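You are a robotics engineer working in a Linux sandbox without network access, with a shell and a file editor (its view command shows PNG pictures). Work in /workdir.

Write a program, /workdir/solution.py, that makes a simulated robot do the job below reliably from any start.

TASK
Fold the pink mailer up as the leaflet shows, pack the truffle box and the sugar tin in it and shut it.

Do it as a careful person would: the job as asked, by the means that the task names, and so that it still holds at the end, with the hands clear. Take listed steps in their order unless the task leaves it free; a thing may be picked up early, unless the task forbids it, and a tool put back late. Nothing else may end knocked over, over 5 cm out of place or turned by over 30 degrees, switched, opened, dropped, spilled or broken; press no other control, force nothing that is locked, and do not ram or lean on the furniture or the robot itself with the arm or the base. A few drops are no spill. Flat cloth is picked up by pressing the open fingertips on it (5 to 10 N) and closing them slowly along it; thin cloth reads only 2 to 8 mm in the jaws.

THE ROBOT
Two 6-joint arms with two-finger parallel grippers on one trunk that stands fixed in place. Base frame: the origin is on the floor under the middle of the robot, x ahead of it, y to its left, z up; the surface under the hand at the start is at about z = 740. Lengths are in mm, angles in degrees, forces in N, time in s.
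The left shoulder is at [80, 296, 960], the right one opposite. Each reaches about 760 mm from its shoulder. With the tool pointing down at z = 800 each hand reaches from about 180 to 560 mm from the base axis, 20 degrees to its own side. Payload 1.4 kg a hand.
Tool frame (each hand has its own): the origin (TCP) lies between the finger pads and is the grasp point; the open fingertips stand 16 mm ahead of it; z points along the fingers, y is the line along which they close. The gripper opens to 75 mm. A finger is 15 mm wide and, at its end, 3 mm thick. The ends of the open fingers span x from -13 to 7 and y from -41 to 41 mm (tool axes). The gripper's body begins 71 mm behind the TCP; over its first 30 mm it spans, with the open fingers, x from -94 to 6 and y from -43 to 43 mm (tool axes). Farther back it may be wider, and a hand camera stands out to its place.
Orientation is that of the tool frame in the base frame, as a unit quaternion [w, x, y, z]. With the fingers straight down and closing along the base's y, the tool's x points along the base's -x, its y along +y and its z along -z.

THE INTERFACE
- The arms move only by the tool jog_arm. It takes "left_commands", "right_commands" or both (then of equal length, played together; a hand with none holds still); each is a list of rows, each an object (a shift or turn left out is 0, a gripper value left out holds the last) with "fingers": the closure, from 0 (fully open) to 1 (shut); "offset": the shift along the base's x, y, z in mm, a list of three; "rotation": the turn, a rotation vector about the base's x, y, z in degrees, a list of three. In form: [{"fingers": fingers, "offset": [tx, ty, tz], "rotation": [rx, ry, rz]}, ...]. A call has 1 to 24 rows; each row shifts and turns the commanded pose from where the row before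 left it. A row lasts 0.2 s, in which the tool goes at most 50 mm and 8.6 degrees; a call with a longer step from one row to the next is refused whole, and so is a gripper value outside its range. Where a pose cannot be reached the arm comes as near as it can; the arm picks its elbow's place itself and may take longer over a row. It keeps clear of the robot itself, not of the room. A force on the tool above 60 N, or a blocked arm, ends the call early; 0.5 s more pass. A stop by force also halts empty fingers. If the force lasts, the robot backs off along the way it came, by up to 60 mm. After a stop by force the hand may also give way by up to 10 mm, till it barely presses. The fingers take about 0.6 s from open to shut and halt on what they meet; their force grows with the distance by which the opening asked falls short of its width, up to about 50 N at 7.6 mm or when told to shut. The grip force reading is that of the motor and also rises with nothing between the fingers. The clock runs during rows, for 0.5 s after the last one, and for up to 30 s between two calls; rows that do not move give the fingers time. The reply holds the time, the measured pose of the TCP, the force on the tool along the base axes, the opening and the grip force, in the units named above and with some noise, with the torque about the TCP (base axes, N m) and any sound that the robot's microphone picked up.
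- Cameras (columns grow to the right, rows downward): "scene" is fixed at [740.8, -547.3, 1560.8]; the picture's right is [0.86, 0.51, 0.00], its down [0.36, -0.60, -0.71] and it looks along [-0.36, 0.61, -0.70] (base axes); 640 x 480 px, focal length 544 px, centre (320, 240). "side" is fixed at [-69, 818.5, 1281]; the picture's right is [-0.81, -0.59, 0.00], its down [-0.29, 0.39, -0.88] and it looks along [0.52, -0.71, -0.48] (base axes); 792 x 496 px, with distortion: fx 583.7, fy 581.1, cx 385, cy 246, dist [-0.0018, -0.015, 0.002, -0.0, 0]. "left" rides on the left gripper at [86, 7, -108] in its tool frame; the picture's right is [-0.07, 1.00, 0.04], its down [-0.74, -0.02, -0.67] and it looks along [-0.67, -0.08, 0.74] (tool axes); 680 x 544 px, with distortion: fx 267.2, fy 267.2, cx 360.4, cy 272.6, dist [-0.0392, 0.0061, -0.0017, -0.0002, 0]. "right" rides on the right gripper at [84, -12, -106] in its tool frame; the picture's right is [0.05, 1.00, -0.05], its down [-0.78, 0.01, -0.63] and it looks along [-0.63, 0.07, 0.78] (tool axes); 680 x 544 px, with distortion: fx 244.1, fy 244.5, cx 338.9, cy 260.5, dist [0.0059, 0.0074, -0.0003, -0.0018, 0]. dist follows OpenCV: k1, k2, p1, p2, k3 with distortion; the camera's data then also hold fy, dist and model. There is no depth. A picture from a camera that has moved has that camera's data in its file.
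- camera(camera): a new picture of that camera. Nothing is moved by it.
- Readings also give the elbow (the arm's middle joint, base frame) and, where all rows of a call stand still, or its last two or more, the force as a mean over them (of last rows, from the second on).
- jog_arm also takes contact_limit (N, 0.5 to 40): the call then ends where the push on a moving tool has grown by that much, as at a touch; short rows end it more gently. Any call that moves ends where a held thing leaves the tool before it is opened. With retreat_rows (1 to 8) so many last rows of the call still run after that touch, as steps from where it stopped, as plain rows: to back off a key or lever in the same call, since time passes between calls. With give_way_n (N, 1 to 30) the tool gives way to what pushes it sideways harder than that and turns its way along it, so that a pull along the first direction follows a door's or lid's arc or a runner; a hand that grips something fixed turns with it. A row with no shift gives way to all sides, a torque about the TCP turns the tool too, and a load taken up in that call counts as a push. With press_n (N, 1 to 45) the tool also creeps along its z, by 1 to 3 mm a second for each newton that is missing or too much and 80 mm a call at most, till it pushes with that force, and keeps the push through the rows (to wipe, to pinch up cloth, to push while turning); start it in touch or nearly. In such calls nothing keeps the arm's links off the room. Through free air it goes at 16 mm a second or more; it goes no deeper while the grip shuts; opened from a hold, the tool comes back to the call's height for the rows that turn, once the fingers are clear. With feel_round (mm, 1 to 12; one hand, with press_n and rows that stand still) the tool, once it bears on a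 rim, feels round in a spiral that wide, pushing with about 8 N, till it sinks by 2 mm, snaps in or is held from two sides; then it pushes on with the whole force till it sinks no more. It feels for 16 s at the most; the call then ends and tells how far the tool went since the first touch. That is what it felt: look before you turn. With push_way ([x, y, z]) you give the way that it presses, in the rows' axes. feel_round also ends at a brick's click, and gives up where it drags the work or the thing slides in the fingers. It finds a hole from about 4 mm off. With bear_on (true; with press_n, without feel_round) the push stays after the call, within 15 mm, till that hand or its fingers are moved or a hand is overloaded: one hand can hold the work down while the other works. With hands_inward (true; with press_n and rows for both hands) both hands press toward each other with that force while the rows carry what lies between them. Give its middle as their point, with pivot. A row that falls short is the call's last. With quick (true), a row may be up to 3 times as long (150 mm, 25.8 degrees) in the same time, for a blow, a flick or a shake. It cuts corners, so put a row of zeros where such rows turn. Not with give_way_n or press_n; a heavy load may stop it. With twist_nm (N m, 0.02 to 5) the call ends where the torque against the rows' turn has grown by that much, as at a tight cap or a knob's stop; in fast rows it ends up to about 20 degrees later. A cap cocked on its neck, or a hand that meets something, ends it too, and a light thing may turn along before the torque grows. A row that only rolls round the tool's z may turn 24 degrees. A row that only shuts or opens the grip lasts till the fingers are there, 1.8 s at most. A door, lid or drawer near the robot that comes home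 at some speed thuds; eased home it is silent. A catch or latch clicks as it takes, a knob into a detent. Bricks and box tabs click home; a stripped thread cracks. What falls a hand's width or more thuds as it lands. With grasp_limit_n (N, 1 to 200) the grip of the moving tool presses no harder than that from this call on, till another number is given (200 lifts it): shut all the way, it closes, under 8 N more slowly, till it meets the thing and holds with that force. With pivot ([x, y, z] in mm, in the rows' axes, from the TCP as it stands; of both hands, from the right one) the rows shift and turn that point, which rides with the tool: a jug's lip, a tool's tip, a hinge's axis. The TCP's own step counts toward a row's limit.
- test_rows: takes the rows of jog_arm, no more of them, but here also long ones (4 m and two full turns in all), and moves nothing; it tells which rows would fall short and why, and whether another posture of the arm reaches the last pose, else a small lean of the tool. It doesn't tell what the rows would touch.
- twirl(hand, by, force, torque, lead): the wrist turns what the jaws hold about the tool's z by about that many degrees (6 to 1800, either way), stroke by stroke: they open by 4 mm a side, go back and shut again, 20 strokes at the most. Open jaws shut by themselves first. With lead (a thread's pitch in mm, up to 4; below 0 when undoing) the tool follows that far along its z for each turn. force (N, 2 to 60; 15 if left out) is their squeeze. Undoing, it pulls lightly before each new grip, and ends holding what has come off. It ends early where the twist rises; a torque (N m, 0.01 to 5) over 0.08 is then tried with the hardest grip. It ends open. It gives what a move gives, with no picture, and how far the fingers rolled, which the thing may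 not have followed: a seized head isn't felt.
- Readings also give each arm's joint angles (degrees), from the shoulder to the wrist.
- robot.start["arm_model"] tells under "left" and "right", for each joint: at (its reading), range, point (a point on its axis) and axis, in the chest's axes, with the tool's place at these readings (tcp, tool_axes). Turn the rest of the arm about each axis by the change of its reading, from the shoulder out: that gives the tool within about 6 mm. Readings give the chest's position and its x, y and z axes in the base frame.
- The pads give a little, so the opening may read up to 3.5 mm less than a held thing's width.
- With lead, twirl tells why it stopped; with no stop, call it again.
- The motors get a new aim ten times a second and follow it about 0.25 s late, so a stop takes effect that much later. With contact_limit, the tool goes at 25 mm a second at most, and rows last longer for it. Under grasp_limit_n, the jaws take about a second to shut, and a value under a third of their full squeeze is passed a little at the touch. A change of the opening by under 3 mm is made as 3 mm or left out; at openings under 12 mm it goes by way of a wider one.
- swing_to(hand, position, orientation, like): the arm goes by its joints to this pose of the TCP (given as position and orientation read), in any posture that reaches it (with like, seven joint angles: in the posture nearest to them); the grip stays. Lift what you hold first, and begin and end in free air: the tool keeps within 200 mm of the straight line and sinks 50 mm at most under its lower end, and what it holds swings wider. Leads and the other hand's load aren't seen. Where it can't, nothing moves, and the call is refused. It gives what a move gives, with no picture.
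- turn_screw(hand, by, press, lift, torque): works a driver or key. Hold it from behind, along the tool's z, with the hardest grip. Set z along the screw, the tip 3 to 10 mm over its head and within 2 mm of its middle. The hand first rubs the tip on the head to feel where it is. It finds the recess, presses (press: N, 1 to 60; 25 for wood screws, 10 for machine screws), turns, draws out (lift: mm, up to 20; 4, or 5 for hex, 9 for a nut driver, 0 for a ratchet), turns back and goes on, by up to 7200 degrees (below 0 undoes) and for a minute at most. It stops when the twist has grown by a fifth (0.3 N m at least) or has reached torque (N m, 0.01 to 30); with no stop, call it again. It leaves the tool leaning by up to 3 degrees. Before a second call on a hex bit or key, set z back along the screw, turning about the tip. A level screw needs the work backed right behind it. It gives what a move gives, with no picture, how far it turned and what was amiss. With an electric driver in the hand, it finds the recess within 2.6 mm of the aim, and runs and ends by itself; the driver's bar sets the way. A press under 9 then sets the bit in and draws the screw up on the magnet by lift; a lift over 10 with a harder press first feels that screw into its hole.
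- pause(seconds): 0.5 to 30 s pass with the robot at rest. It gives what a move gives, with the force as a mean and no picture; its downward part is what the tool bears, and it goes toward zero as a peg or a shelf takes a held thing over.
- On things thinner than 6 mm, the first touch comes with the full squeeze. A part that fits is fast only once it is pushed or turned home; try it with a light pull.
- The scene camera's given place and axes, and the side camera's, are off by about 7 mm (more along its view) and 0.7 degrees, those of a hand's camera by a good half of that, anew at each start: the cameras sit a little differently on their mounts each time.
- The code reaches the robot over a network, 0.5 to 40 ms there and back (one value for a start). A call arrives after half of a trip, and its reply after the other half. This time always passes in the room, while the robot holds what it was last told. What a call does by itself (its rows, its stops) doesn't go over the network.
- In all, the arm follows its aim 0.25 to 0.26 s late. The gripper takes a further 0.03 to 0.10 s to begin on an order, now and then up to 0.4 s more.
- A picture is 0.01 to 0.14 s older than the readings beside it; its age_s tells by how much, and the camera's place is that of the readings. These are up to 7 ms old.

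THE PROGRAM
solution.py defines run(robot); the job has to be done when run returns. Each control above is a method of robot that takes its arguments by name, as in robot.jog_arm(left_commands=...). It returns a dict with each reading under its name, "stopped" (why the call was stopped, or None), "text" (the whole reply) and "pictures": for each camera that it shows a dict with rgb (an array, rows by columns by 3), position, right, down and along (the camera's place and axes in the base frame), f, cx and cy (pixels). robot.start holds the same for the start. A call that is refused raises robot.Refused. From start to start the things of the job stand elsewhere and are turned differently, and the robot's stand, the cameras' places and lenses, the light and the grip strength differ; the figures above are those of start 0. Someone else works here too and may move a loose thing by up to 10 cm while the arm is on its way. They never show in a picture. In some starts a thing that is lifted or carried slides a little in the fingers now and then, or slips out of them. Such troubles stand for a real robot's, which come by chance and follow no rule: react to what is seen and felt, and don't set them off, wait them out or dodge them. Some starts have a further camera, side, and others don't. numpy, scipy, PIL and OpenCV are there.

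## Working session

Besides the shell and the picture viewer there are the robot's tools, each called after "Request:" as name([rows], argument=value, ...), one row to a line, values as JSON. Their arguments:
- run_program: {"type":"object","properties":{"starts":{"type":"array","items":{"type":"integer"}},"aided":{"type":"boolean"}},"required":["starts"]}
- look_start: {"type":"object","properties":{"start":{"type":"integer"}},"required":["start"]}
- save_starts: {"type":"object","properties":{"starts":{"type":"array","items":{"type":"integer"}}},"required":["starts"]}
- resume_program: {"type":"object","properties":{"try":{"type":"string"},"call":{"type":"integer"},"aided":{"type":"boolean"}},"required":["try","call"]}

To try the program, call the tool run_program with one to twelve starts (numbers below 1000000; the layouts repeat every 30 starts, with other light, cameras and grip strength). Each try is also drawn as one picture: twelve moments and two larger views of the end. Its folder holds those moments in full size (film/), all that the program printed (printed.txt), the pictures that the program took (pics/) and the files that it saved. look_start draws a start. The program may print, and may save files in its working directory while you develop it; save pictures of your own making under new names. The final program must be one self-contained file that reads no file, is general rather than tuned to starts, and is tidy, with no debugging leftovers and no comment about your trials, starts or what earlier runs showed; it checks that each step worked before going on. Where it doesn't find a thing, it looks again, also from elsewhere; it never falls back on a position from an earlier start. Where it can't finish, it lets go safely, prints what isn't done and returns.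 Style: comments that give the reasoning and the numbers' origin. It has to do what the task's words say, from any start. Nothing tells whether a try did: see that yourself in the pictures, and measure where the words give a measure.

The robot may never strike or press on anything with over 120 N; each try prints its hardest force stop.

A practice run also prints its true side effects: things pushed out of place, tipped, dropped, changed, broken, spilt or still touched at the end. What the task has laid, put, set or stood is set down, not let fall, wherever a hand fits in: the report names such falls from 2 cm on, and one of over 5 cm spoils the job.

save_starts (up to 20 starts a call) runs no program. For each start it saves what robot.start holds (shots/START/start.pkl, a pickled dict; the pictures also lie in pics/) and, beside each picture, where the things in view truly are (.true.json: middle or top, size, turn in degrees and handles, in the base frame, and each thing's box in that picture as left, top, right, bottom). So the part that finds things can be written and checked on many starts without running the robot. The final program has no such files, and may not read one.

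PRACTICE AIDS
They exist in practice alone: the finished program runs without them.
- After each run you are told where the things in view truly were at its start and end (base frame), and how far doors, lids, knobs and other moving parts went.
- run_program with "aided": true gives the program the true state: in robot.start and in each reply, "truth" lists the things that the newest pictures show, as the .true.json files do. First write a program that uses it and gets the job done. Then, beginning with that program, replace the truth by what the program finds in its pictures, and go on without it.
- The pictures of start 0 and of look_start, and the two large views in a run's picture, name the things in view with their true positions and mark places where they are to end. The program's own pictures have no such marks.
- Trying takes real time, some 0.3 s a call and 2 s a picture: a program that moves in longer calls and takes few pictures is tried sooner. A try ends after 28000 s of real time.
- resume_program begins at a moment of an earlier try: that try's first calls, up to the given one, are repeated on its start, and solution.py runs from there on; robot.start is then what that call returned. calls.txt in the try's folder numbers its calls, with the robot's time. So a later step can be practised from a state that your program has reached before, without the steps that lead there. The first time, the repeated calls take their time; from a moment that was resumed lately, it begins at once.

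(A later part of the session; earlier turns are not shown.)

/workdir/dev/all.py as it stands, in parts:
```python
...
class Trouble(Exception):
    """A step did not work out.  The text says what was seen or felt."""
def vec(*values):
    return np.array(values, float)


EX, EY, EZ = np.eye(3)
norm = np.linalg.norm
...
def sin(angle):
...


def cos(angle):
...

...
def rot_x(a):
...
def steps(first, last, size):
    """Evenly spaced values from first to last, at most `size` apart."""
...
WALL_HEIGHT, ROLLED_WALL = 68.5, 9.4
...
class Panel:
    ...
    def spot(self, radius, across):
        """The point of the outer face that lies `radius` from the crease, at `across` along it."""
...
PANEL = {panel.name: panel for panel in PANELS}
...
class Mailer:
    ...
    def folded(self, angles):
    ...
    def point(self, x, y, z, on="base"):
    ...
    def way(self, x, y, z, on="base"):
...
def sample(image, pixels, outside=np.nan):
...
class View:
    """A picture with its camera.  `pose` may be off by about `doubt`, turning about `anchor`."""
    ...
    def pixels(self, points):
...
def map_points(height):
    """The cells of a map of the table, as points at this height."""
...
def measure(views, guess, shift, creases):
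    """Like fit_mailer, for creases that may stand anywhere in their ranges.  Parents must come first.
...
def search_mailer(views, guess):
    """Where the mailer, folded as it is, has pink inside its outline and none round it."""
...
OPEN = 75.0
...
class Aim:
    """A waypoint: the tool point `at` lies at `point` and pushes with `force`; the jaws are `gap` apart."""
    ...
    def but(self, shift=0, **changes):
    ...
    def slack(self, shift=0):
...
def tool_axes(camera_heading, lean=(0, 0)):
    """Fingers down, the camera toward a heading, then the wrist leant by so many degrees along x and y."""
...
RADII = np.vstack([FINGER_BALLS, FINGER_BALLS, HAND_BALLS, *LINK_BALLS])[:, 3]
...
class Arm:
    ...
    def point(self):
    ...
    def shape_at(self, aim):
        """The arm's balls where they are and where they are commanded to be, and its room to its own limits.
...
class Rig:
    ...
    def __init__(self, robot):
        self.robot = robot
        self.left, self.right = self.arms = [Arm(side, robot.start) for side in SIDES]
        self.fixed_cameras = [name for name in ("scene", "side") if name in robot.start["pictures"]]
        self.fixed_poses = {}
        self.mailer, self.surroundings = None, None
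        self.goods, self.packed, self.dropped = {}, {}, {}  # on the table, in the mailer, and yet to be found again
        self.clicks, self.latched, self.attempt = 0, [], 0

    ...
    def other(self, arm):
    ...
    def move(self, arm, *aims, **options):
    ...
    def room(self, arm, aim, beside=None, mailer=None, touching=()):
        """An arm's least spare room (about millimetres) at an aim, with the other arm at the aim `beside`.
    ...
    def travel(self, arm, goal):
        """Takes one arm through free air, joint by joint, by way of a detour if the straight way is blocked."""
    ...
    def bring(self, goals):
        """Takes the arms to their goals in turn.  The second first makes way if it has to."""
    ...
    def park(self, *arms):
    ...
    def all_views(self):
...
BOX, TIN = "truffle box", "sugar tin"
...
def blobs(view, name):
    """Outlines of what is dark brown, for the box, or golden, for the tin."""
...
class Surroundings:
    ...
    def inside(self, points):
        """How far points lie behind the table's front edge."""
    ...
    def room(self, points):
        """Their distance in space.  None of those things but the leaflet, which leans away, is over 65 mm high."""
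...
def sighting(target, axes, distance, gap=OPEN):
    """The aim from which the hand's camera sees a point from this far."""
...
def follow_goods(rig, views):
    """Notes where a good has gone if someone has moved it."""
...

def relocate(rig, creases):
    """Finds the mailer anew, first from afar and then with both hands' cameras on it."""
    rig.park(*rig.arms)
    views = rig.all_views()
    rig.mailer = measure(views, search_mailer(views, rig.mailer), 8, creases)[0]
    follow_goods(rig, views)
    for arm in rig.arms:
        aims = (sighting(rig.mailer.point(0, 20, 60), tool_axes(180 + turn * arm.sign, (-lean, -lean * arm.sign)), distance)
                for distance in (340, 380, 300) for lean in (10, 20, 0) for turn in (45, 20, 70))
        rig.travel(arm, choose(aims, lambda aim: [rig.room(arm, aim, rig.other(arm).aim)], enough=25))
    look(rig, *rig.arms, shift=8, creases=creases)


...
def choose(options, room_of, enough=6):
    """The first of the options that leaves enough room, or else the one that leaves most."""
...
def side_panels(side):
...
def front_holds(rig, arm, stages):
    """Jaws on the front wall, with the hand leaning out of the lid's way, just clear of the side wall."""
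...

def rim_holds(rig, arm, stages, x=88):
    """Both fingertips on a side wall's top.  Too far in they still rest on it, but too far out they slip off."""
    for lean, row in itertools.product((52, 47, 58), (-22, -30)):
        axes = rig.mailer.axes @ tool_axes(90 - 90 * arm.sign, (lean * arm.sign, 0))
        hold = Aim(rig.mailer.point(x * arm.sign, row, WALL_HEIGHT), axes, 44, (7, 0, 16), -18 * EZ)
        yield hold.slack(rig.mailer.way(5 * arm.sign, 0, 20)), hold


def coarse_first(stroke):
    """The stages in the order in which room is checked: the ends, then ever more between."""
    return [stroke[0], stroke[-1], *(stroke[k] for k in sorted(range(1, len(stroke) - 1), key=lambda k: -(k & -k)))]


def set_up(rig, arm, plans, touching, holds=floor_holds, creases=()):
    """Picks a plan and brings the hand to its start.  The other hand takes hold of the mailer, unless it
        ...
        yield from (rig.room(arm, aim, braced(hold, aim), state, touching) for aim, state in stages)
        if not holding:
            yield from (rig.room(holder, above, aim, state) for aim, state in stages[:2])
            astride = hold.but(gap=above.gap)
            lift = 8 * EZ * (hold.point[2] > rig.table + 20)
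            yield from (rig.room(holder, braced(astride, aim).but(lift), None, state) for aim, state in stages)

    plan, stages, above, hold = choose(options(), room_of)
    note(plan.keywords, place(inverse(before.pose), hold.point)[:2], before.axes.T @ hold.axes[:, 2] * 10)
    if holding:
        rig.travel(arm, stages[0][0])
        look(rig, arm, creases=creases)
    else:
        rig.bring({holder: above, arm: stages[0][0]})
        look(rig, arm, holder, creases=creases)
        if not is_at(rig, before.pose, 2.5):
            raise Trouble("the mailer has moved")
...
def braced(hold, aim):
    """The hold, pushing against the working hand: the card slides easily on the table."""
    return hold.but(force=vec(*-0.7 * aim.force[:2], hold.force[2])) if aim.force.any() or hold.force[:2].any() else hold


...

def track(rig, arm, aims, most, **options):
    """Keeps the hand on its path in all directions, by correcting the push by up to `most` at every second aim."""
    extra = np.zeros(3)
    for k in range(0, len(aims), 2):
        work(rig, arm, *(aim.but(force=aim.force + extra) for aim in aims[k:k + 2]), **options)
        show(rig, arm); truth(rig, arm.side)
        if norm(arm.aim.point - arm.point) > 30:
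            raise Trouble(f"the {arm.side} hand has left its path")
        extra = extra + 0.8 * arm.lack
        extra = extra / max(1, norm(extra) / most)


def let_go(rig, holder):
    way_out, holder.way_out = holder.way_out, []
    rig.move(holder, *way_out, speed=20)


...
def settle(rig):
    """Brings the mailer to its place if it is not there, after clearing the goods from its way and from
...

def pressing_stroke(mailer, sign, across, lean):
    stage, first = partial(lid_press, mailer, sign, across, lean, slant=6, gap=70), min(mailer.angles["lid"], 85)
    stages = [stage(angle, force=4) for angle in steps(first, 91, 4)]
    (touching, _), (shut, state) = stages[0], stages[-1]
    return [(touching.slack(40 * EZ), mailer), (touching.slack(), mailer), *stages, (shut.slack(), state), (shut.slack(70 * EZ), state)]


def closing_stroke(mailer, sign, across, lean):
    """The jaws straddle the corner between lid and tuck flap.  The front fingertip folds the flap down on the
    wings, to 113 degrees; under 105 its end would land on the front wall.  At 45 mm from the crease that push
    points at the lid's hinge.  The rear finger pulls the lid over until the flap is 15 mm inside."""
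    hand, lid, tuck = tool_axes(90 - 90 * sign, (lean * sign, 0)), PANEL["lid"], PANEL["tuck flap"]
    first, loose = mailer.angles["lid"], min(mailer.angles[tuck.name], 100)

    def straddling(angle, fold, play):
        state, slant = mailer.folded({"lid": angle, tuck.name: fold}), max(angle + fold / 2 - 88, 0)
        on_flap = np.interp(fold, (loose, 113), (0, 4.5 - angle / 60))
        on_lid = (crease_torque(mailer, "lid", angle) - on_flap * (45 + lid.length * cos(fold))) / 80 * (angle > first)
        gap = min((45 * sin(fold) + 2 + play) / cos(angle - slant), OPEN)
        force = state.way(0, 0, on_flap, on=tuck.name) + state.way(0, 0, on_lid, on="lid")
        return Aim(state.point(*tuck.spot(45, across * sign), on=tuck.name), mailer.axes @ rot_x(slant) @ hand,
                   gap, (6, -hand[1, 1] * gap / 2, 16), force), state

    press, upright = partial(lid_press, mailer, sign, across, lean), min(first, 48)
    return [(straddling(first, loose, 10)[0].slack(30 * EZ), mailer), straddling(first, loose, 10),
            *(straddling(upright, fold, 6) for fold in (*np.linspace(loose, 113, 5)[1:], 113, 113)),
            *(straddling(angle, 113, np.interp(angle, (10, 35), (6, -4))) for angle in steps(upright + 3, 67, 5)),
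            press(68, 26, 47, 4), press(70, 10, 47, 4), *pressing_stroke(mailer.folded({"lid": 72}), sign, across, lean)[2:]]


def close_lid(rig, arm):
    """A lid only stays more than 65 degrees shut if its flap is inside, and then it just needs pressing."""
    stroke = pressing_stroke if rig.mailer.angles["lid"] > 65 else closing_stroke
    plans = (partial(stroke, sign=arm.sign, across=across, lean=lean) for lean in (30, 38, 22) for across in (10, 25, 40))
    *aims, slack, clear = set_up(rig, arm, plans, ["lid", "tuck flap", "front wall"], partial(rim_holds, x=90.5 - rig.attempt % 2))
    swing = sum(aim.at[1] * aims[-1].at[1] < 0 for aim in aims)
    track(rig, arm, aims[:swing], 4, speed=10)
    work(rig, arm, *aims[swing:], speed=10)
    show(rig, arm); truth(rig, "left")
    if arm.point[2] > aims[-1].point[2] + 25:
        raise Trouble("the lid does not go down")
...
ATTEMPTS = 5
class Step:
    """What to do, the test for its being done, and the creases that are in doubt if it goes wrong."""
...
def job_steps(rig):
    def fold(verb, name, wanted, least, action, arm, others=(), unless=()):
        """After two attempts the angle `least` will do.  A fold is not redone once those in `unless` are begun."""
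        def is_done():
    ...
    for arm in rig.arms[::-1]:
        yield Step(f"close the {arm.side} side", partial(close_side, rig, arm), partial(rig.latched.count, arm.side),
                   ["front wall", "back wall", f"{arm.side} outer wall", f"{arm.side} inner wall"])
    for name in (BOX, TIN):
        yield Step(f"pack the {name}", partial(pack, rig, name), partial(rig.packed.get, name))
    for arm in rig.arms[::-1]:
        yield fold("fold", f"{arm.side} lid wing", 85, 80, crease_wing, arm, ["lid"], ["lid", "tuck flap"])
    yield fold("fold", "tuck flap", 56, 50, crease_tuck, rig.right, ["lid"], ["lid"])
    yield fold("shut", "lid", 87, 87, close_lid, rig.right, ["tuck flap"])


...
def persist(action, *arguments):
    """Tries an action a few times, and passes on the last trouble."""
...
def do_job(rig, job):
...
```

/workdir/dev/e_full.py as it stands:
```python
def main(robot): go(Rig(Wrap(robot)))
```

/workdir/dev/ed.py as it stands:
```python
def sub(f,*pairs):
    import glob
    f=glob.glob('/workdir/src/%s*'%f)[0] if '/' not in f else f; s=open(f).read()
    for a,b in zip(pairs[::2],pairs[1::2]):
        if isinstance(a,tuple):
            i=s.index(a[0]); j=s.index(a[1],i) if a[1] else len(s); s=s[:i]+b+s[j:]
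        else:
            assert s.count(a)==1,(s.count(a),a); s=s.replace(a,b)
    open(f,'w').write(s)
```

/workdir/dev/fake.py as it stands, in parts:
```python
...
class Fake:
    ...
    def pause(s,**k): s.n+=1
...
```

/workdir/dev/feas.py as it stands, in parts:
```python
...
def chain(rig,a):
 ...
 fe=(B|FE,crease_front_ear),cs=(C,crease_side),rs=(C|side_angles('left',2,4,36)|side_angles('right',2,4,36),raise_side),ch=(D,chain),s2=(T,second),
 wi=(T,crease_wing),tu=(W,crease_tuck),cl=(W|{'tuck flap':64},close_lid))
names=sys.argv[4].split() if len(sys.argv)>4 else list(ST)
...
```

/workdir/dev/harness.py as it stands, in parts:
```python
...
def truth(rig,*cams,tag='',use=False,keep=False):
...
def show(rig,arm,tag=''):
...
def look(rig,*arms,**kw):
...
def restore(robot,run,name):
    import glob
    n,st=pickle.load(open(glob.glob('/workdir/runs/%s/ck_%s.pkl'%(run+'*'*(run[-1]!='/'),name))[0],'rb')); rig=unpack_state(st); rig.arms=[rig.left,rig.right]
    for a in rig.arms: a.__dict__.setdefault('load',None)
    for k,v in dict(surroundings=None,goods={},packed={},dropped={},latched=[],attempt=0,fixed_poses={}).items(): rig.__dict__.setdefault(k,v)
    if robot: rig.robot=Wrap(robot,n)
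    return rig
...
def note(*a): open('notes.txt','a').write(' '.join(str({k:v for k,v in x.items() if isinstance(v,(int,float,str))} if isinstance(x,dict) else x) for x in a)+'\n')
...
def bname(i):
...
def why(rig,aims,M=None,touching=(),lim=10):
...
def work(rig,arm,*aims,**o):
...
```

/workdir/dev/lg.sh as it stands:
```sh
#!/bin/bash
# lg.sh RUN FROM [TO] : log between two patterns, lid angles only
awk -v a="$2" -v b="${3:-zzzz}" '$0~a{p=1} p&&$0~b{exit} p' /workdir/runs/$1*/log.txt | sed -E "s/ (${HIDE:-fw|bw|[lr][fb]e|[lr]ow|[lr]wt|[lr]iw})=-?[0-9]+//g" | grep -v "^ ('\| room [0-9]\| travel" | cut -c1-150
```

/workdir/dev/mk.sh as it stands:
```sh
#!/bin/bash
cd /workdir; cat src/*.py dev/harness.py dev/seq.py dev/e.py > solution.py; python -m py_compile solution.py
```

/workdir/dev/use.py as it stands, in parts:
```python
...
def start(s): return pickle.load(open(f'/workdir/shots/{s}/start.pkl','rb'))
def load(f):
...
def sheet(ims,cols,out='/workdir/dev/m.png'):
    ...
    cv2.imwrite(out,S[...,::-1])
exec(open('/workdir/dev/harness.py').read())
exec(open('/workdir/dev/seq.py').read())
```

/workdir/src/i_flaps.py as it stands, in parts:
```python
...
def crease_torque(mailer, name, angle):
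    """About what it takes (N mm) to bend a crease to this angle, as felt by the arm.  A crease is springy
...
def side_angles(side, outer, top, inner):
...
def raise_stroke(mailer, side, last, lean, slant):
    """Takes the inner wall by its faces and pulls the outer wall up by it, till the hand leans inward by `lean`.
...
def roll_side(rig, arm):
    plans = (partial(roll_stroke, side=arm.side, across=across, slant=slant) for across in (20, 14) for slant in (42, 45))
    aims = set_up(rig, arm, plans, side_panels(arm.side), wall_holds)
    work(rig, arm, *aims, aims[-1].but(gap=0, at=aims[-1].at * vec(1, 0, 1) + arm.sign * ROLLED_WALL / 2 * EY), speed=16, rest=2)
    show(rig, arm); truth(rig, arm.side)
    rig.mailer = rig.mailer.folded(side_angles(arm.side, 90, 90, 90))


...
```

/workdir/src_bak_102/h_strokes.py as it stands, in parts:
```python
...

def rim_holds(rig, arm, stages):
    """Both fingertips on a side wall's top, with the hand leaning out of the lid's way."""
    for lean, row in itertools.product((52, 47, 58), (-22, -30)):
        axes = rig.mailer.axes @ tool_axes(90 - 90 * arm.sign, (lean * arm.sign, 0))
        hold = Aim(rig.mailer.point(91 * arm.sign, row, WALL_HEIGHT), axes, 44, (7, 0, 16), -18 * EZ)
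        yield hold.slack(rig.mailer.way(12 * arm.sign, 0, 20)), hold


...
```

```bash
cd /workdir/dev; cat > p.py <<'EOF'
from ed import sub
sub('i_','''side_panels(arm.side), wall_holds)
    work(''','''side_panels(arm.side), wall_holds, [f"{arm.side} outer wall"])
    work(''')
sub('h_','''note(plan.keywords, ''','''note(getattr(plan, "keywords", ""), ''','''def rim_holds(rig, arm, stages, x=88):''','''def rim_holds(rig, arm, stages):''','rig.mailer.point(x * arm.sign, row, WALL_HEIGHT)','rig.mailer.point(88 * arm.sign, row, WALL_HEIGHT)',
'''def coarse_first''','''def tray_holds(rig, arm, stages):
    return itertools.chain(front_holds(rig, arm, stages), rim_holds(rig, arm, stages))


def coarse_first''')
sub('k_',('def pressing_stroke',None),'''def pressing_stroke(mailer, sign, across, lean):
    stage, first = partial(lid_press, mailer, sign, across, lean, slant=6, gap=70), min(mailer.angles["lid"], 85)
    stages = [stage(angle, force=4) for angle in steps(first, 91, 4)]
    (touching, _), (shut, state) = stages[0], stages[-1]
    return [(touching.slack(40 * EZ), mailer), (touching.slack(), mailer), *stages, (shut.slack(), state), (shut.slack(70 * EZ), state)]


def closing_strokes(mailer, sign, across, lean):
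    """The jaws straddle the corner between lid and tuck flap.  First the front fingertip folds the flap to 113
    degrees; under 105 its end would land on the front wall.  Then both swing the lid over until the flap is
    15 mm inside.  Last the front fingertip comes out, while the rear one pushes on."""
    hand, lid, tuck = tool_axes(90 - 90 * sign, (lean * sign, 0)), PANEL["lid"], PANEL["tuck flap"]
    first, loose = mailer.angles["lid"], min(mailer.angles[tuck.name], 100)

    def straddling(angle, fold, play):
        state, slant = mailer.folded({"lid": angle, tuck.name: fold}), max(angle + fold / 2 - 88, 0)
        on_flap = np.interp(fold, (loose, 113), (0, 3.2))
        on_lid = (crease_torque(mailer, "lid", angle) - on_flap * (45 + lid.length * cos(fold))) / 100 * (angle > first)
        gap = min((45 * sin(fold) + 2 + play) / cos(angle - slant), OPEN)
        force = state.way(0, 0, on_flap, on=tuck.name) + state.way(0, 0, on_lid, on="lid")
        return Aim(state.point(*tuck.spot(45, across * sign), on=tuck.name), mailer.axes @ rot_x(slant) @ hand,
                   gap, (6, -hand[1, 1] * gap / 2, 16), force), state

    def swinging(start, end):
        return [straddling(angle, 113, np.interp(angle, (10, 35), (6, -4))) for angle in steps(start, end, 5)[1:]]

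    press, upright = partial(lid_press, mailer, sign, across, lean), min(first, 48)
    return ([(straddling(first, loose, 10)[0].slack(30 * EZ), mailer), straddling(first, loose, 10),
             *(straddling(upright, fold, 6) for fold in (*np.linspace(loose, 113, 5)[1:], 113, 113)),
             *swinging(upright, max(upright, 16))],
            swinging(max(upright, 16), 67),
            [press(68, 26, 47, 4), press(70, 10, 47, 4), *pressing_stroke(mailer.folded({"lid": 72}), sign, across, lean)[2:]])


LID_PARTS = ["lid", "tuck flap", "front wall"]


def lid_plan(rig, arm, stroke, stages_of=list):
    plans = (partial(stroke, sign=arm.sign, across=across, lean=lean) for lean in (30, 38, 22) for across in (10, 25, 40))
    return choose(plans, lambda plan: (rig.room(arm, aim, None, state, LID_PARTS) for aim, state in stages_of(plan(rig.mailer))), 0)


def press_home(rig, arm, stroke):
    *aims, slack, clear = (aim for aim, _ in stroke)
    rig.move(arm, *aims, speed=10)
    show(rig, arm); truth(rig, "right")
    if arm.point[2] > slack.point[2] + 30:
        raise Trouble("the lid does not go down")
    # The flap wedges against the front wall on its last millimetres.
    rig.move(arm, slack.but(force=-(14 + 3 * rig.attempt) * EZ), speed=10)
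    rig.robot.pause(seconds=6)
    show(rig, arm); truth(rig, "right")
    rig.felt_shut = arm.point[2] < slack.point[2] + 5
    rig.move(arm, slack, clear, speed=10)
    rig.mailer = stroke[-1][1]
    inspect(rig, ["lid"])


def tuck_in(rig, arm):
    """From 16 degrees on the push goes straight down.  Then the other hand lets go, or it would be in a wing's way."""
    plan = lid_plan(rig, arm, closing_strokes, itertools.chain.from_iterable)
    aims = set_up(rig, arm, [lambda mailer: plan(mailer)[0]], LID_PARTS, tray_holds)
    folding, swinging, pressing = plan(rig.mailer)
    extra = track(rig, arm, aims, np.zeros(3))
    rig.mailer = folding[-1][1]
    let_go(rig, rig.other(arm))
    rig.park(rig.other(arm))
    track(rig, arm, [aim for aim, _ in swinging], extra)
    press_home(rig, arm, pressing)


def press_lid(rig, arm):
    plan = lid_plan(rig, arm, pressing_stroke)
    rig.bring({arm: plan(rig.mailer)[0][0]})
    look(rig, *rig.arms)
    press_home(rig, arm, plan(rig.mailer))


''')
sub('h_',('def track','def let_go'),'''def track(rig, arm, aims, extra):
    """Keeps the hand on its path: at every second aim the push that is added to the planned one is corrected,
    up to 4 N.  Gives its last value."""
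    for k in range(0, len(aims), 2):
        work(rig, arm, *(aim.but(force=aim.force + extra) for aim in aims[k:k + 2]), speed=10)
        show(rig, arm); truth(rig, arm.side)
        if norm(arm.aim.point - arm.point) > 30:
            raise Trouble(f"the {arm.side} hand has left its path")
        extra = extra + 0.8 * arm.lack
        extra = extra / max(1, norm(extra) / 4)
    return extra


''','''if aim.force.any() or hold.force[:2].any() else hold''','''if hold.force[2] and (aim.force.any() or hold.force[:2].any()) else hold''')
sub('g_',('def relocate',None),'''def inspect(rig, creases):
    """Looks at the whole mailer with both hands' cameras."""
    for arm in rig.arms[::-1]:
        aims = (sighting(rig.mailer.point(0, 20, 60), tool_axes(180 + turn * arm.sign, (-lean, -lean * arm.sign)), distance)
                for distance in (340, 380, 300) for lean in (10, 20, 0) for turn in (45, 20, 70))
        rig.travel(arm, choose(aims, lambda aim: [rig.room(arm, aim, rig.other(arm).aim)], enough=25))
    look(rig, *rig.arms, shift=8, creases=creases)


def relocate(rig, creases):
    """Finds the mailer anew, first from afar."""
    rig.park(*rig.arms)
    views = rig.all_views()
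    rig.mailer = measure(views, search_mailer(views, rig.mailer), 8, creases)[0]
    follow_goods(rig, views)
    inspect(rig, creases)


''')
sub('e_','self.clicks, self.latched, self.attempt = 0, [], 0','self.clicks, self.latched, self.felt_shut, self.attempt = 0, [], False, 0')
sub('m_','''    yield fold("shut", "lid", 87, 87, close_lid, rig.right, ["tuck flap"])
''','''    # A lid only stays more than 66 degrees shut if its flap is inside.
    yield fold("tuck in", "lid", 66, 66, tuck_in, rig.right, ["tuck flap"])
    yield Step("press the lid shut", partial(press_lid, rig, rig.right), lambda: rig.felt_shut and rig.mailer.angles["lid"] > 87, ["lid"])
''')
sub('/workdir/dev/harness.py','attempt=0,','attempt=0,felt_shut=False,')
EOF
python p.py; sed -i "s/cl=(W|{'tuck flap':64},close_lid))/cl=(W|{'tuck flap':64},tuck_in),c2=(W|{'tuck flap':70,'lid':28},tuck_in),c3=(W|{'tuck flap':70,'lid':54},tuck_in),pl=(W|{'tuck flap':100,'lid':75},press_lid))/" feas.py; python feas.py '[360,390,420,450]' '[0]' '[-90,-100]' 'cl c2 c3 pl' 2>&1 | tail -12
```

```text
               cl c2 c3 pl
360    0  -90  ## ++ ++ ##
390    0  -90  ## ++ ++ ##
420    0  -90  ++ ++ ++ ##
450    0  -90  ++ ++ ++ ##
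360    0 -100  ## ++ ++ ##
390    0 -100  ## ++ ++ ##
420    0 -100  +# ++ ++ ##
450    0 -100  .# ++ ++ ##
4 s
```

```bash
cd /workdir/dev; cat > p.py <<'EOF'
from ed import sub
sub('j2','(10, 20, 30, 40)), room_of)','(10, 20, 30, 40, 48)), room_of)')
sub('m_',('def do_job','def clear_hands'),'''def do_job(rig, job):
    persist(survey, rig)
    unsettled = False
    while step := next((step for step in job if not step.is_done()), None):
        if step.attempts == ATTEMPTS:
            raise Trouble(f"{ATTEMPTS} attempts to {step.text} have failed")
        rig.attempt, step.attempts = step.attempts, step.attempts + 1
        try:
            # A tray that could not be brought back to its place is worked on where it is.
            unsettled = rig.mailer.angles["lid"] < 20 and not (unsettled and rig.latched)
            if unsettled:
                settle(rig)
                unsettled = False
            step.action()
        except Trouble as trouble:
            print(f"Could not {step.text}: {trouble}.")
            persist(recover, rig, step.creases)


''')
EOF
python p.py; cp e_full.py e.py; ./mk.sh; cat > sm.sh <<'EOF'
#!/bin/bash
# sm.sh RUN : troubles and last truth of each try
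for r in /workdir/runs/$1*; do echo "-- ${r##*/} $(tail -1 $r/cks.txt)"; awk '/^==/{s=$0} /TROUBLE|^moved/{print s,"|",$0} /^== .* [1-9]$/{print}' $r/log.txt | cut -c1-170 | head -${2:-8}; grep TRUE $r/log.txt | tail -1 | cut -c1-150; done
EOF
chmod +x sm.sh
```

```text
(no output)
```

Request:
run_program(starts=[0,6,8,9], aided=true)

```text
start 0: the program ran to its end; ended at 662 s after 346 calls; force stops 0; side effects: none; picture: runs/111_start0/film.png
truly, at the start (base frame, mm): pink mailer middle [398.0, 102.0, 742.0], turned -152.0 degrees; truffle box middle [396.0, 504.0, 751.0], turned -9.0 degrees; pink mailer inside top [399.0, 98.0, 743.0], turned -152.0 degrees; sugar tin middle [481.0, -221.0, 749.0], turned 160.0 degrees; pink mailer front wall middle [355.0, 183.0, 742.0], turned to 0.0 degrees (shut 90.0, open 0.0); pink mailer right front ear middle [252.0, 128.0, 742.0], turned to -0.0 degrees (shut 90.0, open 0.0); pink mailer left front ear middle [458.0, 237.0, 742.0], turned to -0.0 degrees (shut 90.0, open 0.0); battery middle [398.0, -325.0, 755.0], turned -138.0 degrees; battery middle [370.0, -294.0, 755.0], turned -138.0 degrees; battery rest middle [384.0, -310.0, 748.0], turned -138.0 degrees; pink mailer right outer wall middle [285.0, 43.0, 742.0], turned to -0.0 degrees (shut 90.0, open 0.0); pink mailer left outer wall middle [510.0, 161.0, 742.0], turned to -0.0 degrees (shut 90.0, open 0.0); pink mailer right wall top middle [253.0, 25.0, 742.0], turned to -0.0 degrees (shut 90.0, open 0.0); pink mailer left wall top middle [543.0, 178.0, 742.0], turned to 0.0 degrees (shut 90.0, open 0.0); pink mailer right inner wall middle [221.0, 9.0, 742.0], turned to -0.0 degrees (shut 90.0, open 0.0); pink mailer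 back wall middle [441.0, 20.0, 742.0], turned to -0.0 degrees (shut 90.0, open 0.0)
truly, at the end (base frame, mm): pink mailer middle [400.0, -4.0, 742.0], turned -93.0 degrees; truffle box middle [396.0, 504.0, 751.0], turned -9.0 degrees; pink mailer inside top [404.0, -4.0, 743.0], turned -93.0 degrees; sugar tin middle [460.0, -388.0, 749.0], turned 98.0 degrees; battery middle [370.0, -294.0, 755.0], turned -138.0 degrees; battery middle [398.0, -325.0, 755.0], turned -138.0 degrees; battery rest middle [384.0, -310.0, 748.0], turned -138.0 degrees; pink mailer left inner wall middle [407.0, 141.0, 831.0], turned to 28.3 degrees (shut 90.0, open 0.0); pink mailer right inner wall middle [391.0, -199.0, 759.0], turned to 26.3 degrees (shut 90.0, open 0.0); pink mailer left wall top middle [407.0, 135.0, 796.0], turned to 4.1 degrees (shut 90.0, open 0.0); pink mailer right wall top middle [392.0, -168.0, 742.0], turned to 3.5 degrees (shut 90.0, open 0.0); white globe middle [555.0, -281.0, 766.0], turned 17.0 degrees; pink mailer left outer wall middle [406.0, 111.0, 767.0], turned to 49.8 degrees (shut 90.0, open 0.0); white globe middle [573.0, -340.0, 766.0], turned 17.0 degrees; pink mailer left front ear middle [372.0, 88.0, 773.0], turned to 87.8 degrees (shut 90.0, open 0.0); pink mailer right outer wall middle [394.0, -131.0, 742.0], turned to 0.3 degrees (shut 90.0, open 0.0)
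truly, parts that move: pink mailer front wall turns from 90 (shut) to 0 (open) degrees: 0 at the start, 0 to 160.7 on the way, 90.8 at the end; pink mailer right front ear turns from 90 (shut) to 0 (open) degrees: -0 at the start, -76.7 to 149.9 on the way, 88.1 at the end; pink mailer left front ear turns from 90 (shut) to 0 (open) degrees: -0 at the start, -76.7 to 149.4 on the way, 87.8 at the end; pink mailer right outer wall turns from 90 (shut) to 0 (open) degrees: -0 at the start, -0 to 0.7 on the way, 0.3 at the end; pink mailer left outer wall turns from 90 (shut) to 0 (open) degrees: -0 at the start, -0 to 90.3 on the way, 49.8 at the end; pink mailer right wall top turns from 90 (shut) to 0 (open) degrees: -0 at the start, -0 to 16 on the way, 3.5 at the end; pink mailer left wall top turns from 90 (shut) to 0 (open) degrees: 0 at the start, 0 to 15.9 on the way, 4.1 at the end; pink mailer right inner wall turns from 90 (shut) to 0 (open) degrees: -0 at the start, -0 to 50.5 on the way, 26.3 at the end
Could not raise the right outer wall: the hands find no room.
Could not raise the right outer wall: the hands find no room.
Could not raise the right outer wall: the hands find no room.
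Could not raise the right outer wall: the hands find no room.
Could not raise the right outer wall: the hands find no room.
Giving up: 5 attempts to raise the right outer wall have failed. Not done: raise the right outer wall, close the right side, close the left side, pack the truffle box, pack the sugar tin, fold the right lid wing, fold the left lid wing, fold the tuck flap, tuck in the lid, press the lid shut.

start 6: the program ran to its end; ended at 998 s after 569 calls; force stops 0; side effects: none; picture: runs/111_start6/film.png
truly, at the start (base frame, mm): pink mailer middle [387.0, -35.0, 743.0], turned -115.0 degrees; truffle box middle [341.0, 320.0, 754.0], turned 141.0 degrees; pink mailer inside top [390.0, -36.0, 745.0], turned -115.0 degrees; sugar tin middle [535.0, -316.0, 751.0], turned 58.0 degrees; pink mailer left front ear middle [353.0, 109.0, 743.0], turned to -0.0 degrees (shut 90.0, open 0.0); battery middle [340.0, -465.0, 756.0], turned -82.0 degrees; battery middle [379.0, -459.0, 756.0], turned -82.0 degrees; pink mailer front wall middle [303.0, 4.0, 743.0], turned to 0.0 degrees (shut 90.0, open 0.0); battery rest middle [359.0, -462.0, 749.0], turned -82.0 degrees; pink mailer left outer wall middle [440.0, 81.0, 743.0], turned to -0.0 degrees (shut 90.0, open 0.0); white globe middle [448.0, -458.0, 767.0], turned -1.0 degrees; pink mailer left wall top middle [455.0, 114.0, 743.0], turned to -0.0 degrees (shut 90.0, open 0.0); pink mailer left inner wall middle [470.0, 147.0, 743.0], turned to -0.0 degrees (shut 90.0, open 0.0); white globe middle [449.0, -400.0, 767.0], turned -1.0 degrees; marquee heart middle [419.0, -692.0, 755.0], turned -64.0 degrees; white globe middle [507.0, -459.0, 767.0], turned -1.0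 degrees
truly, at the end (base frame, mm): pink mailer middle [400.0, -2.0, 743.0], turned -93.0 degrees; truffle box middle [435.0, -8.0, 757.0], turned 87.0 degrees; pink mailer inside top [404.0, -2.0, 745.0], turned -93.0 degrees; sugar tin middle [383.0, -18.0, 754.0], turned 137.0 degrees; white globe middle [449.0, -400.0, 767.0], turned -1.0 degrees; battery middle [340.0, -465.0, 756.0], turned -82.0 degrees; copper post middle [233.0, 451.0, 773.0], turned -33.0 degrees; battery middle [379.0, -459.0, 756.0], turned -82.0 degrees; battery rest middle [359.0, -462.0, 749.0], turned -82.0 degrees; white globe middle [448.0, -458.0, 767.0], turned -1.0 degrees; white globe middle [508.0, -400.0, 767.0], turned -1.0 degrees; globe holder middle [478.0, -429.0, 747.0], turned -91.0 degrees; white globe middle [507.0, -459.0, 767.0], turned -1.0 degrees; pink mailer right wall top middle [396.0, -92.0, 810.0], turned to 93.6 degrees (shut 90.0, open 0.0); copper post middle [174.0, 518.0, 773.0], turned 2.0 degrees; pink mailer left wall top middle [404.0, 88.0, 810.0], turned to 93.7 degrees (shut 90.0, open 0.0)
truly, parts that move: pink mailer left front ear turns from 90 (shut) to 0 (open) degrees: -0 at the start, -73.3 to 149.6 on the way, 89.5 at the end; pink mailer front wall turns from 90 (shut) to 0 (open) degrees: 0 at the start, 0 to 159.7 on the way, 89.4 at the end; pink mailer left outer wall turns from 90 (shut) to 0 (open) degrees: -0 at the start, -1.7 to 90.6 on the way, 89.6 at the end; pink mailer left wall top turns from 90 (shut) to 0 (open) degrees: -0 at the start, -0 to 94.9 on the way, 93.7 at the end; pink mailer left inner wall turns from 90 (shut) to 0 (open) degrees: -0 at the start, -0 to 128.1 on the way, 85.7 at the end; pink mailer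 right inner wall turns from 90 (shut) to 0 (open) degrees: 0 at the start, 0 to 130.4 on the way, 85.7 at the end; pink mailer right wall top turns from 90 (shut) to 0 (open) degrees: 0 at the start, -0.1 to 95.1 on the way, 93.6 at the end; pink mailer right back ear turns from 90 (shut) to 0 (open) degrees: 0 at the start, 0 to 151.1 on the way, 89.5 at the end
The mailer is folded, packed and shut.

start 8: the program ran to its end; ended at 1373 s after 797 calls; force stops 0; side effects: none; picture: runs/111_start8/film.png
truly, at the start (base frame, mm): pink mailer middle [457.0, 134.0, 751.0], turned -134.0 degrees; truffle box middle [577.0, 418.0, 761.0], turned 91.0 degrees; pink mailer inside top [460.0, 131.0, 753.0], turned -134.0 degrees; sugar tin middle [398.0, -199.0, 760.0], turned 113.0 degrees; pink mailer right inner wall middle [317.0, -9.0, 751.0], turned to 0.0 degrees (shut 90.0, open 0.0); pink mailer right wall top middle [342.0, 17.0, 751.0], turned to 0.0 degrees (shut 90.0, open 0.0); pink mailer right outer wall middle [368.0, 43.0, 751.0], turned to -0.0 degrees (shut 90.0, open 0.0); pink mailer right front ear middle [311.0, 115.0, 751.0], turned to -0.0 degrees (shut 90.0, open 0.0); pink mailer right back ear middle [441.0, -13.0, 751.0], turned to 0.0 degrees (shut 90.0, open 0.0); copper post middle [355.0, 534.0, 781.0], turned 32.0 degrees; copper post middle [319.0, 635.0, 781.0], turned -12.0 degrees; pink mailer front wall middle [391.0, 198.0, 751.0], turned to 0.0 degrees (shut 90.0, open 0.0); pink mailer right lid wing middle [513.0, -71.0, 751.0], turned to 0.0 degrees (shut 90.0, open 0.0); copper post middle [383.0, 684.0, 781.0], turned 12.0 degrees; pink mailer back wall middle [523.0, 69.0, 751.0], turned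 to -0.0 degrees (shut 90.0, open 0.0); copper post middle [346.0, 745.0, 781.0], turned -11.0 degrees
truly, at the end (base frame, mm): pink mailer middle [414.0, -13.0, 751.0], turned -92.0 degrees; truffle box middle [577.0, 418.0, 761.0], turned 91.0 degrees; pink mailer inside top [418.0, -13.0, 753.0], turned -92.0 degrees; sugar tin middle [405.0, -468.0, 760.0], turned 113.0 degrees; battery middle [308.0, -368.0, 765.0], turned -119.0 degrees; battery middle [343.0, -387.0, 765.0], turned -119.0 degrees; battery rest middle [325.0, -378.0, 757.0], turned -119.0 degrees; white globe middle [447.0, -357.0, 775.0], turned 28.0 degrees; white globe middle [475.0, -409.0, 775.0], turned 28.0 degrees; white globe middle [499.0, -329.0, 775.0], turned 28.0 degrees; globe holder middle [487.0, -369.0, 756.0], turned -62.0 degrees; copper post middle [355.0, 534.0, 781.0], turned 32.0 degrees; white globe middle [527.0, -381.0, 775.0], turned 28.0 degrees; pink mailer right lid wing middle [472.0, -121.0, 876.0], turned to 0.2 degrees (shut 90.0, open 0.0); pink mailer left lid wing middle [478.0, 92.0, 876.0], turned to 0.3 degrees (shut 90.0, open 0.0); pink mailer right wall top middle [412.0, -103.0, 818.0], turned to 92.7 degrees (shut 90.0, open 0.0)
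truly, parts that move: pink mailer right inner wall turns from 90 (shut) to 0 (open) degrees: 0 at the start, 0 to 129.9 on the way, 86.7 at the end; pink mailer right wall top turns from 90 (shut) to 0 (open) degrees: 0 at the start, 0 to 94.3 on the way, 92.7 at the end; pink mailer right outer wall turns from 90 (shut) to 0 (open) degrees: -0 at the start, -0 to 90.4 on the way, 89.6 at the end; pink mailer right front ear turns from 90 (shut) to 0 (open) degrees: -0 at the start, -77.3 to 149 on the way, 89.5 at the end; pink mailer right back ear turns from 90 (shut) to 0 (open) degrees: 0 at the start, 0 to 157.6 on the way, 89.5 at the end; pink mailer front wall turns from 90 (shut) to 0 (open) degrees: 0 at the start, 0 to 160.9 on the way, 89.7 at the end; pink mailer right lid wing turns from 90 (shut) to 0 (open) degrees: 0 at the start, 0 to 0.2 on the way, 0.2 at the end; pink mailer back wall turns from 90 (shut) to 0 (open) degrees: -0 at the start, -2.3 to 92.3 on the way, 89.5 at the end
Could not pack the truffle box: the truffle box could not be picked up.
Could not pack the truffle box: the truffle box could not be picked up.
Could not pack the truffle box: the truffle box could not be picked up.
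Could not pack the truffle box: the truffle box could not be picked up.
Could not pack the truffle box: the truffle box could not be picked up.
Giving up: 5 attempts to pack the truffle box have failed. Not done: pack the truffle box, pack the sugar tin, fold the right lid wing, fold the left lid wing, fold the tuck flap, tuck in the lid, press the lid shut.

start 9: the program ran to its end; ended at 987 s after 563 calls; force stops 0; side effects: none; picture: runs/111_start9/film.png
truly, at the start (base frame, mm): pink mailer middle [402.0, 175.0, 737.0], turned -89.0 degrees; truffle box middle [463.0, 534.0, 746.0], turned -143.0 degrees; pink mailer inside top [406.0, 176.0, 738.0], turned -89.0 degrees; sugar tin middle [576.0, -143.0, 744.0], turned 86.0 degrees; copper post middle [277.0, 581.0, 766.0], turned 40.0 degrees; copper post middle [203.0, 661.0, 766.0], turned 5.0 degrees; copper post middle [218.0, 725.0, 766.0], turned 30.0 degrees; battery middle [527.0, -389.0, 750.0], turned -110.0 degrees; copper post middle [174.0, 756.0, 766.0], turned -40.0 degrees; battery rest middle [546.0, -396.0, 743.0], turned -110.0 degrees; battery middle [566.0, -403.0, 750.0], turned -110.0 degrees; napkin holder middle [427.0, 746.0, 750.0], turned -86.0 degrees; white globe middle [635.0, -288.0, 761.0], turned -10.0 degrees; pink mailer left inner wall middle [398.0, 376.0, 737.0], turned to 0.0 degrees (shut 90.0, open 0.0); white globe middle [646.0, -228.0, 761.0], turned -10.0 degrees; white globe middle [695.0, -299.0, 761.0], turned -10.0 degrees
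truly, at the end (base frame, mm): pink mailer middle [426.0, -8.0, 737.0], turned -93.0 degrees; truffle box middle [458.0, -2.0, 749.0], turned 87.0 degrees; pink mailer inside top [430.0, -8.0, 738.0], turned -93.0 degrees; sugar tin middle [408.0, -22.0, 747.0], turned 24.0 degrees; battery middle [527.0, -389.0, 750.0], turned -110.0 degrees; pink mailer right wall top middle [421.0, -98.0, 804.0], turned to 93.8 degrees (shut 90.0, open 0.0); battery rest middle [546.0, -396.0, 743.0], turned -110.0 degrees; pink mailer left wall top middle [430.0, 82.0, 804.0], turned to 93.7 degrees (shut 90.0, open 0.0); battery middle [566.0, -403.0, 750.0], turned -110.0 degrees; pink mailer right front ear middle [388.0, -96.0, 769.0], turned to 89.5 degrees (shut 90.0, open 0.0); pink mailer right outer wall middle [421.0, -101.0, 771.0], turned to 89.6 degrees (shut 90.0, open 0.0); pink mailer left front ear middle [397.0, 84.0, 769.0], turned to 89.5 degrees (shut 90.0, open 0.0); pink mailer right lid wing middle [421.0, -88.0, 780.0], turned to 95.1 degrees (shut 90.0, open 0.0); pink mailer right inner wall middle [421.0, -94.0, 770.0], turned to 85.6 degrees (shut 90.0, open 0.0); copper post middle [277.0, 581.0, 766.0], turned 40.0 degrees; pink mailer left outer wall middle [431.0, 85.0, 771.0], turned to 89.6 degrees (shut 90.0, open 0.0)
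truly, parts that move: pink mailer left inner wall turns from 90 (shut) to 0 (open) degrees: 0 at the start, 0 to 120.7 on the way, 85.6 at the end; pink mailer left front ear turns from 90 (shut) to 0 (open) degrees: -0 at the start, -78 to 150.6 on the way, 89.5 at the end; pink mailer left wall top turns from 90 (shut) to 0 (open) degrees: -0 at the start, -0 to 94.9 on the way, 93.7 at the end; pink mailer left outer wall turns from 90 (shut) to 0 (open) degrees: -0 at the start, -1.1 to 90.4 on the way, 89.6 at the end; pink mailer left back ear turns from 90 (shut) to 0 (open) degrees: 0 at the start, 0 to 146.7 on the way, 89.5 at the end; pink mailer front wall turns from 90 (shut) to 0 (open) degrees: 0 at the start, 0 to 161.1 on the way, 89.4 at the end; pink mailer back wall turns from 90 (shut) to 0 (open) degrees: -0 at the start, -0 to 92.3 on the way, 90.9 at the end; pink mailer left lid wing turns from 90 (shut) to 0 (open) degrees: 0 at the start, 0 to 162.8 on the way, 95.1 at the end
not done: fold the front wall fw=82 lfe=-1 rfe=-1
The mailer is folded, packed and shut.
```

```bash
cd /workdir/dev; ./sm.sh 111
```

```text
-- 111_start0 rlow 272 509
== raise the right outer wall 0 | TROUBLE the hands find no room run do_job act raise_side set_up choose
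== raise the right outer wall 1
== raise the right outer wall 1 | TROUBLE the hands find no room run do_job act raise_side set_up choose
== raise the right outer wall 2
== raise the right outer wall 2 | TROUBLE the hands find no room run do_job act raise_side set_up choose
== raise the right outer wall 3
== raise the right outer wall 3 | TROUBLE the hands find no room run do_job act raise_side set_up choose
== raise the right outer wall 4
 #329 TRUE [400, -4, 742] -93 fw=91 lfe=88 lbe=89 low=50 lwt=4 liw=28 rfe=88 rbe=91 rwt=4 riw=26
-- 111_start6 til 565 986
 #565 TRUE [400, -2, 743] -93 fw=89 l=92 tf=88 lfe=90 lbe=90 low=90 lwt=94 liw=86 llw=97 rfe=90 rwt=94 rlw=94
-- 111_start8 cls 365 677
== pack the truffle box 0 | TROUBLE the truffle box could not be picked up go run do_job act pack pick_up
== pack the truffle box 1
== pack the truffle box 1 | TROUBLE the truffle box could not be picked up go run do_job act pack pick_up
== pack the truffle box 2
== pack the truffle box 2 | TROUBLE the truffle box could not be picked up go run do_job act pack pick_up
== pack the truffle box 3
== pack the truffle box 3 | TROUBLE the truffle box could not be picked up go run do_job act pack pick_up
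== pack the truffle box 4
 #783 TRUE [414, -13, 751] -92 fw=90 bw=90 lfe=90 lbe=90 low=90 lwt=94 liw=86 rbe=90 row=90 rwt=93 riw=87
-- 111_start9 til 559 975
== fold the front wall 1
 #559 TRUE [426, -8, 737] -93 fw=89 l=88 tf=92 lfe=90 lbe=90 low=90 lwt=94 liw=86 llw=95 rfe=90 rwt=94 rlw=95
```

```bash
cd /workdir/dev; HIDE='fw|bw|[lr][fb]e|[lr]ow|[lr]wt|[lr][il]w' ./lg.sh 111_start9 "== tuck in" | tail -9;  ./lg.sh 111_start8 "== pack the truffle box 0" "== pack the truffle box 1" | head -8; cat > t1.py <<'EOF'
from use import *
rig=restore(None,'111_start0/','rlow'); arm=rig.right; W=list(side_angles('right',0,0,0))
for lean,slant in ((25,10),(25,32)):
    print(lean,slant); st=raise_stroke(rig.mailer,'right',88,lean,slant)
    for k,(aim,state) in enumerate(st):
        c=arm.shape_at(aim)[0]; r=rig.surroundings.room(c)-RADII-5; q=rig.room(arm,aim,None,state,W)
        if q<0: print('  %d %.0f sur %.0f %s %s'%(k,q,r.min(),bname(r.argmin()),c[r.argmin()]-rig.table*EZ),why(rig,{arm:aim},state,W))
print([round(float(rig.surroundings.distance(vec(385,y,0)))) for y in range(-220,-300,-10)],rig.mailer.middle)
EOF
python t1.py; sed -n '1,/^class Surroundings/p' ../src/f_table.py | head -75
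```

```text
 #545 TRUE [433, -5, 737] -93 l=62 tf=124
 #546 r [11. -47.2 64.2] err [1. 0.8 -2.8] push [1.7 -1.9 -0.5] w 44.5
 #547 TRUE [435, -7, 737] -92 l=68 tf=122
 #548 r [12.3 -20.9 64.7] err [2.3 -5.3 -2.7] push [-0.5 1. -4.5] w 69.5
 #549 TRUE [424, -9, 737] -93 l=91 tf=88
 #551 r [10.5 -19.2 67. ] err [0.5 -3.6 -0.4] push [-0.3 0.6 -14.8] w 69.5
 #552 TRUE [425, -9, 737] -93 l=91 tf=88
#558 look lr 0.95 [413.1 -4.1] -92.9 l=93(+5)
 #559 TRUE [426, -8, 737] -93 l=88 tf=92
== pack the truffle box 0
truffle box [567.3 437.2 761.9] None None
truffle box [567. 431.1 762.1] None None
truffle box [566.8 431.4 762.1] None None
truffle box [567. 430.8 762.1] None None
truffle box [567. 430.8 762.1] None None
truffle box [566.9 431.2 762.1] None None
truffle box [567. 431.1 762.1] None None
25 10
  0 -8 sur -8 f(2,-4) [ 374.1 -258.    66.5] 
  1 -16 sur -16 f(-4,-48) [ 380.8 -263.4   62.3] 
25 32
  0 -4 sur -4 f(-15,-3) [ 367.  -257.1   66.7] 
  1 -7 sur -7 f(-4,-48) [ 357.3 -259.    56.9] 
# ------------------------------------------------------------------------------------------------
# Seeing the goods, and what else is on the table.
# ------------------------------------------------------------------------------------------------

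BOX, TIN = "truffle box", "sugar tin"
USUAL_SIZE = {BOX: vec(105, 46, 22), TIN: vec(52.5, 52.5, 19)}  # from pictures; they vary by up to 9 %
COMPASS = vec(*((cos(angle), sin(angle)) for angle in range(0, 360, 15)))


class Good:
    """The box or the tin, with its frame in the middle of its underside."""

    def __init__(self, name, size, pose):
        self.name, self.size, self.pose = name, size, pose
        rim = (COMPASS if name == TIN else COMPASS / np.abs(COMPASS).max(1, keepdims=True)) * size[:2] / 2
        self.corners = place(pose, [(*point, z) for z in (0, size[2]) for point in rim])
        self.middle = place(pose, size[2] / 2 * EZ)

    def carried(self, change):
        return Good(self.name, self.size, change @ self.pose)


def outlines_of(mask):
    outlines = cv2.findContours(mask, cv2.RETR_EXTERNAL, cv2.CHAIN_APPROX_SIMPLE)[0]
    return [outline[:, 0] for outline in outlines if cv2.contourArea(outline) > 25]


def blobs(view, name):
    """Outlines of what is dark brown, for the box, or golden, for the tin."""
    red, green, blue = np.moveaxis(view.rgb, -1, 0)
    if name == BOX:
        brown = (red < 0.68) & (red > 1.06 * blue + 0.025) & (green > 0.94 * blue) & (red > 1.04 * green)
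        mask = cv2.morphologyEx(cv2.medianBlur(brown.astype(np.uint8), 3), cv2.MORPH_CLOSE, disc(2))
        # Thin lines of that colour also run along the card's edges.
        return outlines_of(cv2.morphologyEx(cv2.drawContours(mask, outlines_of(mask), -1, 1, -1), cv2.MORPH_OPEN, disc(3)))
    # The rim behind the white label is thin and pale: it counts where it joins strong gold.
    yellowness = (1 - blue / green) * (red > 0.4) * (green > 0.55 * red) * (green < 1.02 * red)
    labels = cv2.connectedComponents(cv2.morphologyEx((yellowness > 0.1).astype(np.uint8), cv2.MORPH_CLOSE, disc(1)))[1]
    return outlines_of(np.isin(labels, np.unique(labels[yellowness > 0.33])).astype(np.uint8))


def fit_good(view, outline, guess, doubt):
    """Shifts, turns and scales a good, each by about its doubt, to fit an outline.
    Gives the good and its miss as a share of the outline's size."""
    def changed(x):
        return Good(guess.name, guess.size * (1 + x[6] * doubt[6]), guess.pose @ motion(x[:6] * doubt[:6], np.zeros(3)))

    seen = (outline @ COMPASS.T).max(0) + 0.5
    fit = least_squares(lambda x: np.r_[(view.pixels(changed(x).corners) @ COMPASS.T).max(0) - seen, x],
                        np.zeros(7), max_nfev=12)
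    return changed(fit.x), norm(fit.fun[:-7]) / math.sqrt(len(COMPASS)) / seen.mean()


def sightings(view, name, level):
    """What could be this good in a view, lying at this height, each with its miss.  The box may lie on its side."""
    for outline in blobs(view, name):
        on_top = view.on_level(outline, level + USUAL_SIZE[name][2] / 2)
        middle, sides, yaw = cv2.minAreaRect(on_top[:, :2].astype(np.float32))
        if 0.7 < max(sides) / USUAL_SIZE[name][0] < 2.2 and min(sides) > 18 and 150 < middle[0] < 900:
            pose = pose_of(rot_z(yaw + 90 * (sides[1] > sides[0])), (*middle, level))
            for size in [USUAL_SIZE[name], USUAL_SIZE[name][[0, 2, 1]]][:1 + (name == BOX)]:
                good, miss = fit_good(view, outline, Good(name, size, pose), vec(20, 20, 0.01, 0.01, 0.01, 20, 0.1))
                if miss < 0.05 and 0.86 < good.size[0] / size[0] < 1.16:
                    yield good, miss
                    break


def find_good(views, name, level):
    """The sighting that most views agree with, or None.  A near view and a close fit count most."""
    found = [(good, 1 / ((miss + 0.02) * norm(view.eye - good.middle)))
             for view in views for good, miss in sightings(view, name, level)]
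    scores = [own + sum(weight for other, weight in found if norm(other.middle - good.middle) < 20) for good, own in found]
    return found[int(np.argmax(scores))][0] if found else None

Traceback (most recent call last):
  File "/workdir/dev/t1.py", line 8, in <module>
    print([round(float(rig.surroundings.distance(vec(385,y,0)))) for y in range(-220,-300,-10)],rig.mailer.middle)
                       ~~~~~~~~~~~~~~~~~~~~~~~~~^^^^^^^^^^^^^^
  File "/workdir/dev/all.py", line 1083, in distance
    return sample(self.clear, ((points[..., :2] - MAP_CORNER) / MAP_CELL)[..., ::-1], 100) - MAP_CELL / 2
           ~~~~~~^^^^^^^^^^^^^^^^^^^^^^^^^^^^^^^^^^^^^^^^^^^^^^^^^^^^^^^^^^^^^^^^^^^^^^^^^
  File "/workdir/dev/all.py", line 304, in sample
    return map_coordinates(image, [pixels[..., 1], pixels[..., 0]], np.float32, order=1, cval=outside)
RuntimeError: input and output rank must be > 0
```

```bash
cd /workdir/dev; ls ../runs/111_start8/pics/*left.png | tail -4; cat > t1.py <<'EOF'
from use import *
fs=sorted(glob.glob('/workdir/runs/111_start8/pics/*left.png'),key=lambda f:int(f.split('/')[-1].split('_')[0])); ims=[]
for f in fs[::-1]:
    p=load(f)
    if norm(vec(*p['position'][:2])-(567,431))<200 and p['position'][2]<930: break
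print(f); v=View(p); im=np.ascontiguousarray(p['rgb'])
for o in blobs(v,BOX): cv2.polylines(im,[o],True,(0,255,0),1)
ims.append(im)
rig=restore(None,'111_start0/','rlow'); v=View(start(0)['pictures']['scene']); P=map_points(742)
im=np.dstack([sample(c,v.pixels(P),0) for c in np.moveaxis(v.rgb,-1,0)]); im=np.clip(im*190,0,255).astype(np.uint8); im[rig.surroundings.clear==0]//=2
ims.append(cv2.resize(im[50:186,60:200],None,fx=4,fy=4,interpolation=0)[::-1,::-1]); sheet(ims,2)
EOF
python t1.py
```

```text
../runs/111_start8/pics/812_left.png
../runs/111_start8/pics/817_left.png
../runs/111_start8/pics/824_left.png
../runs/111_start8/pics/828_left.png
/workdir/runs/111_start8/pics/812_left.png
```

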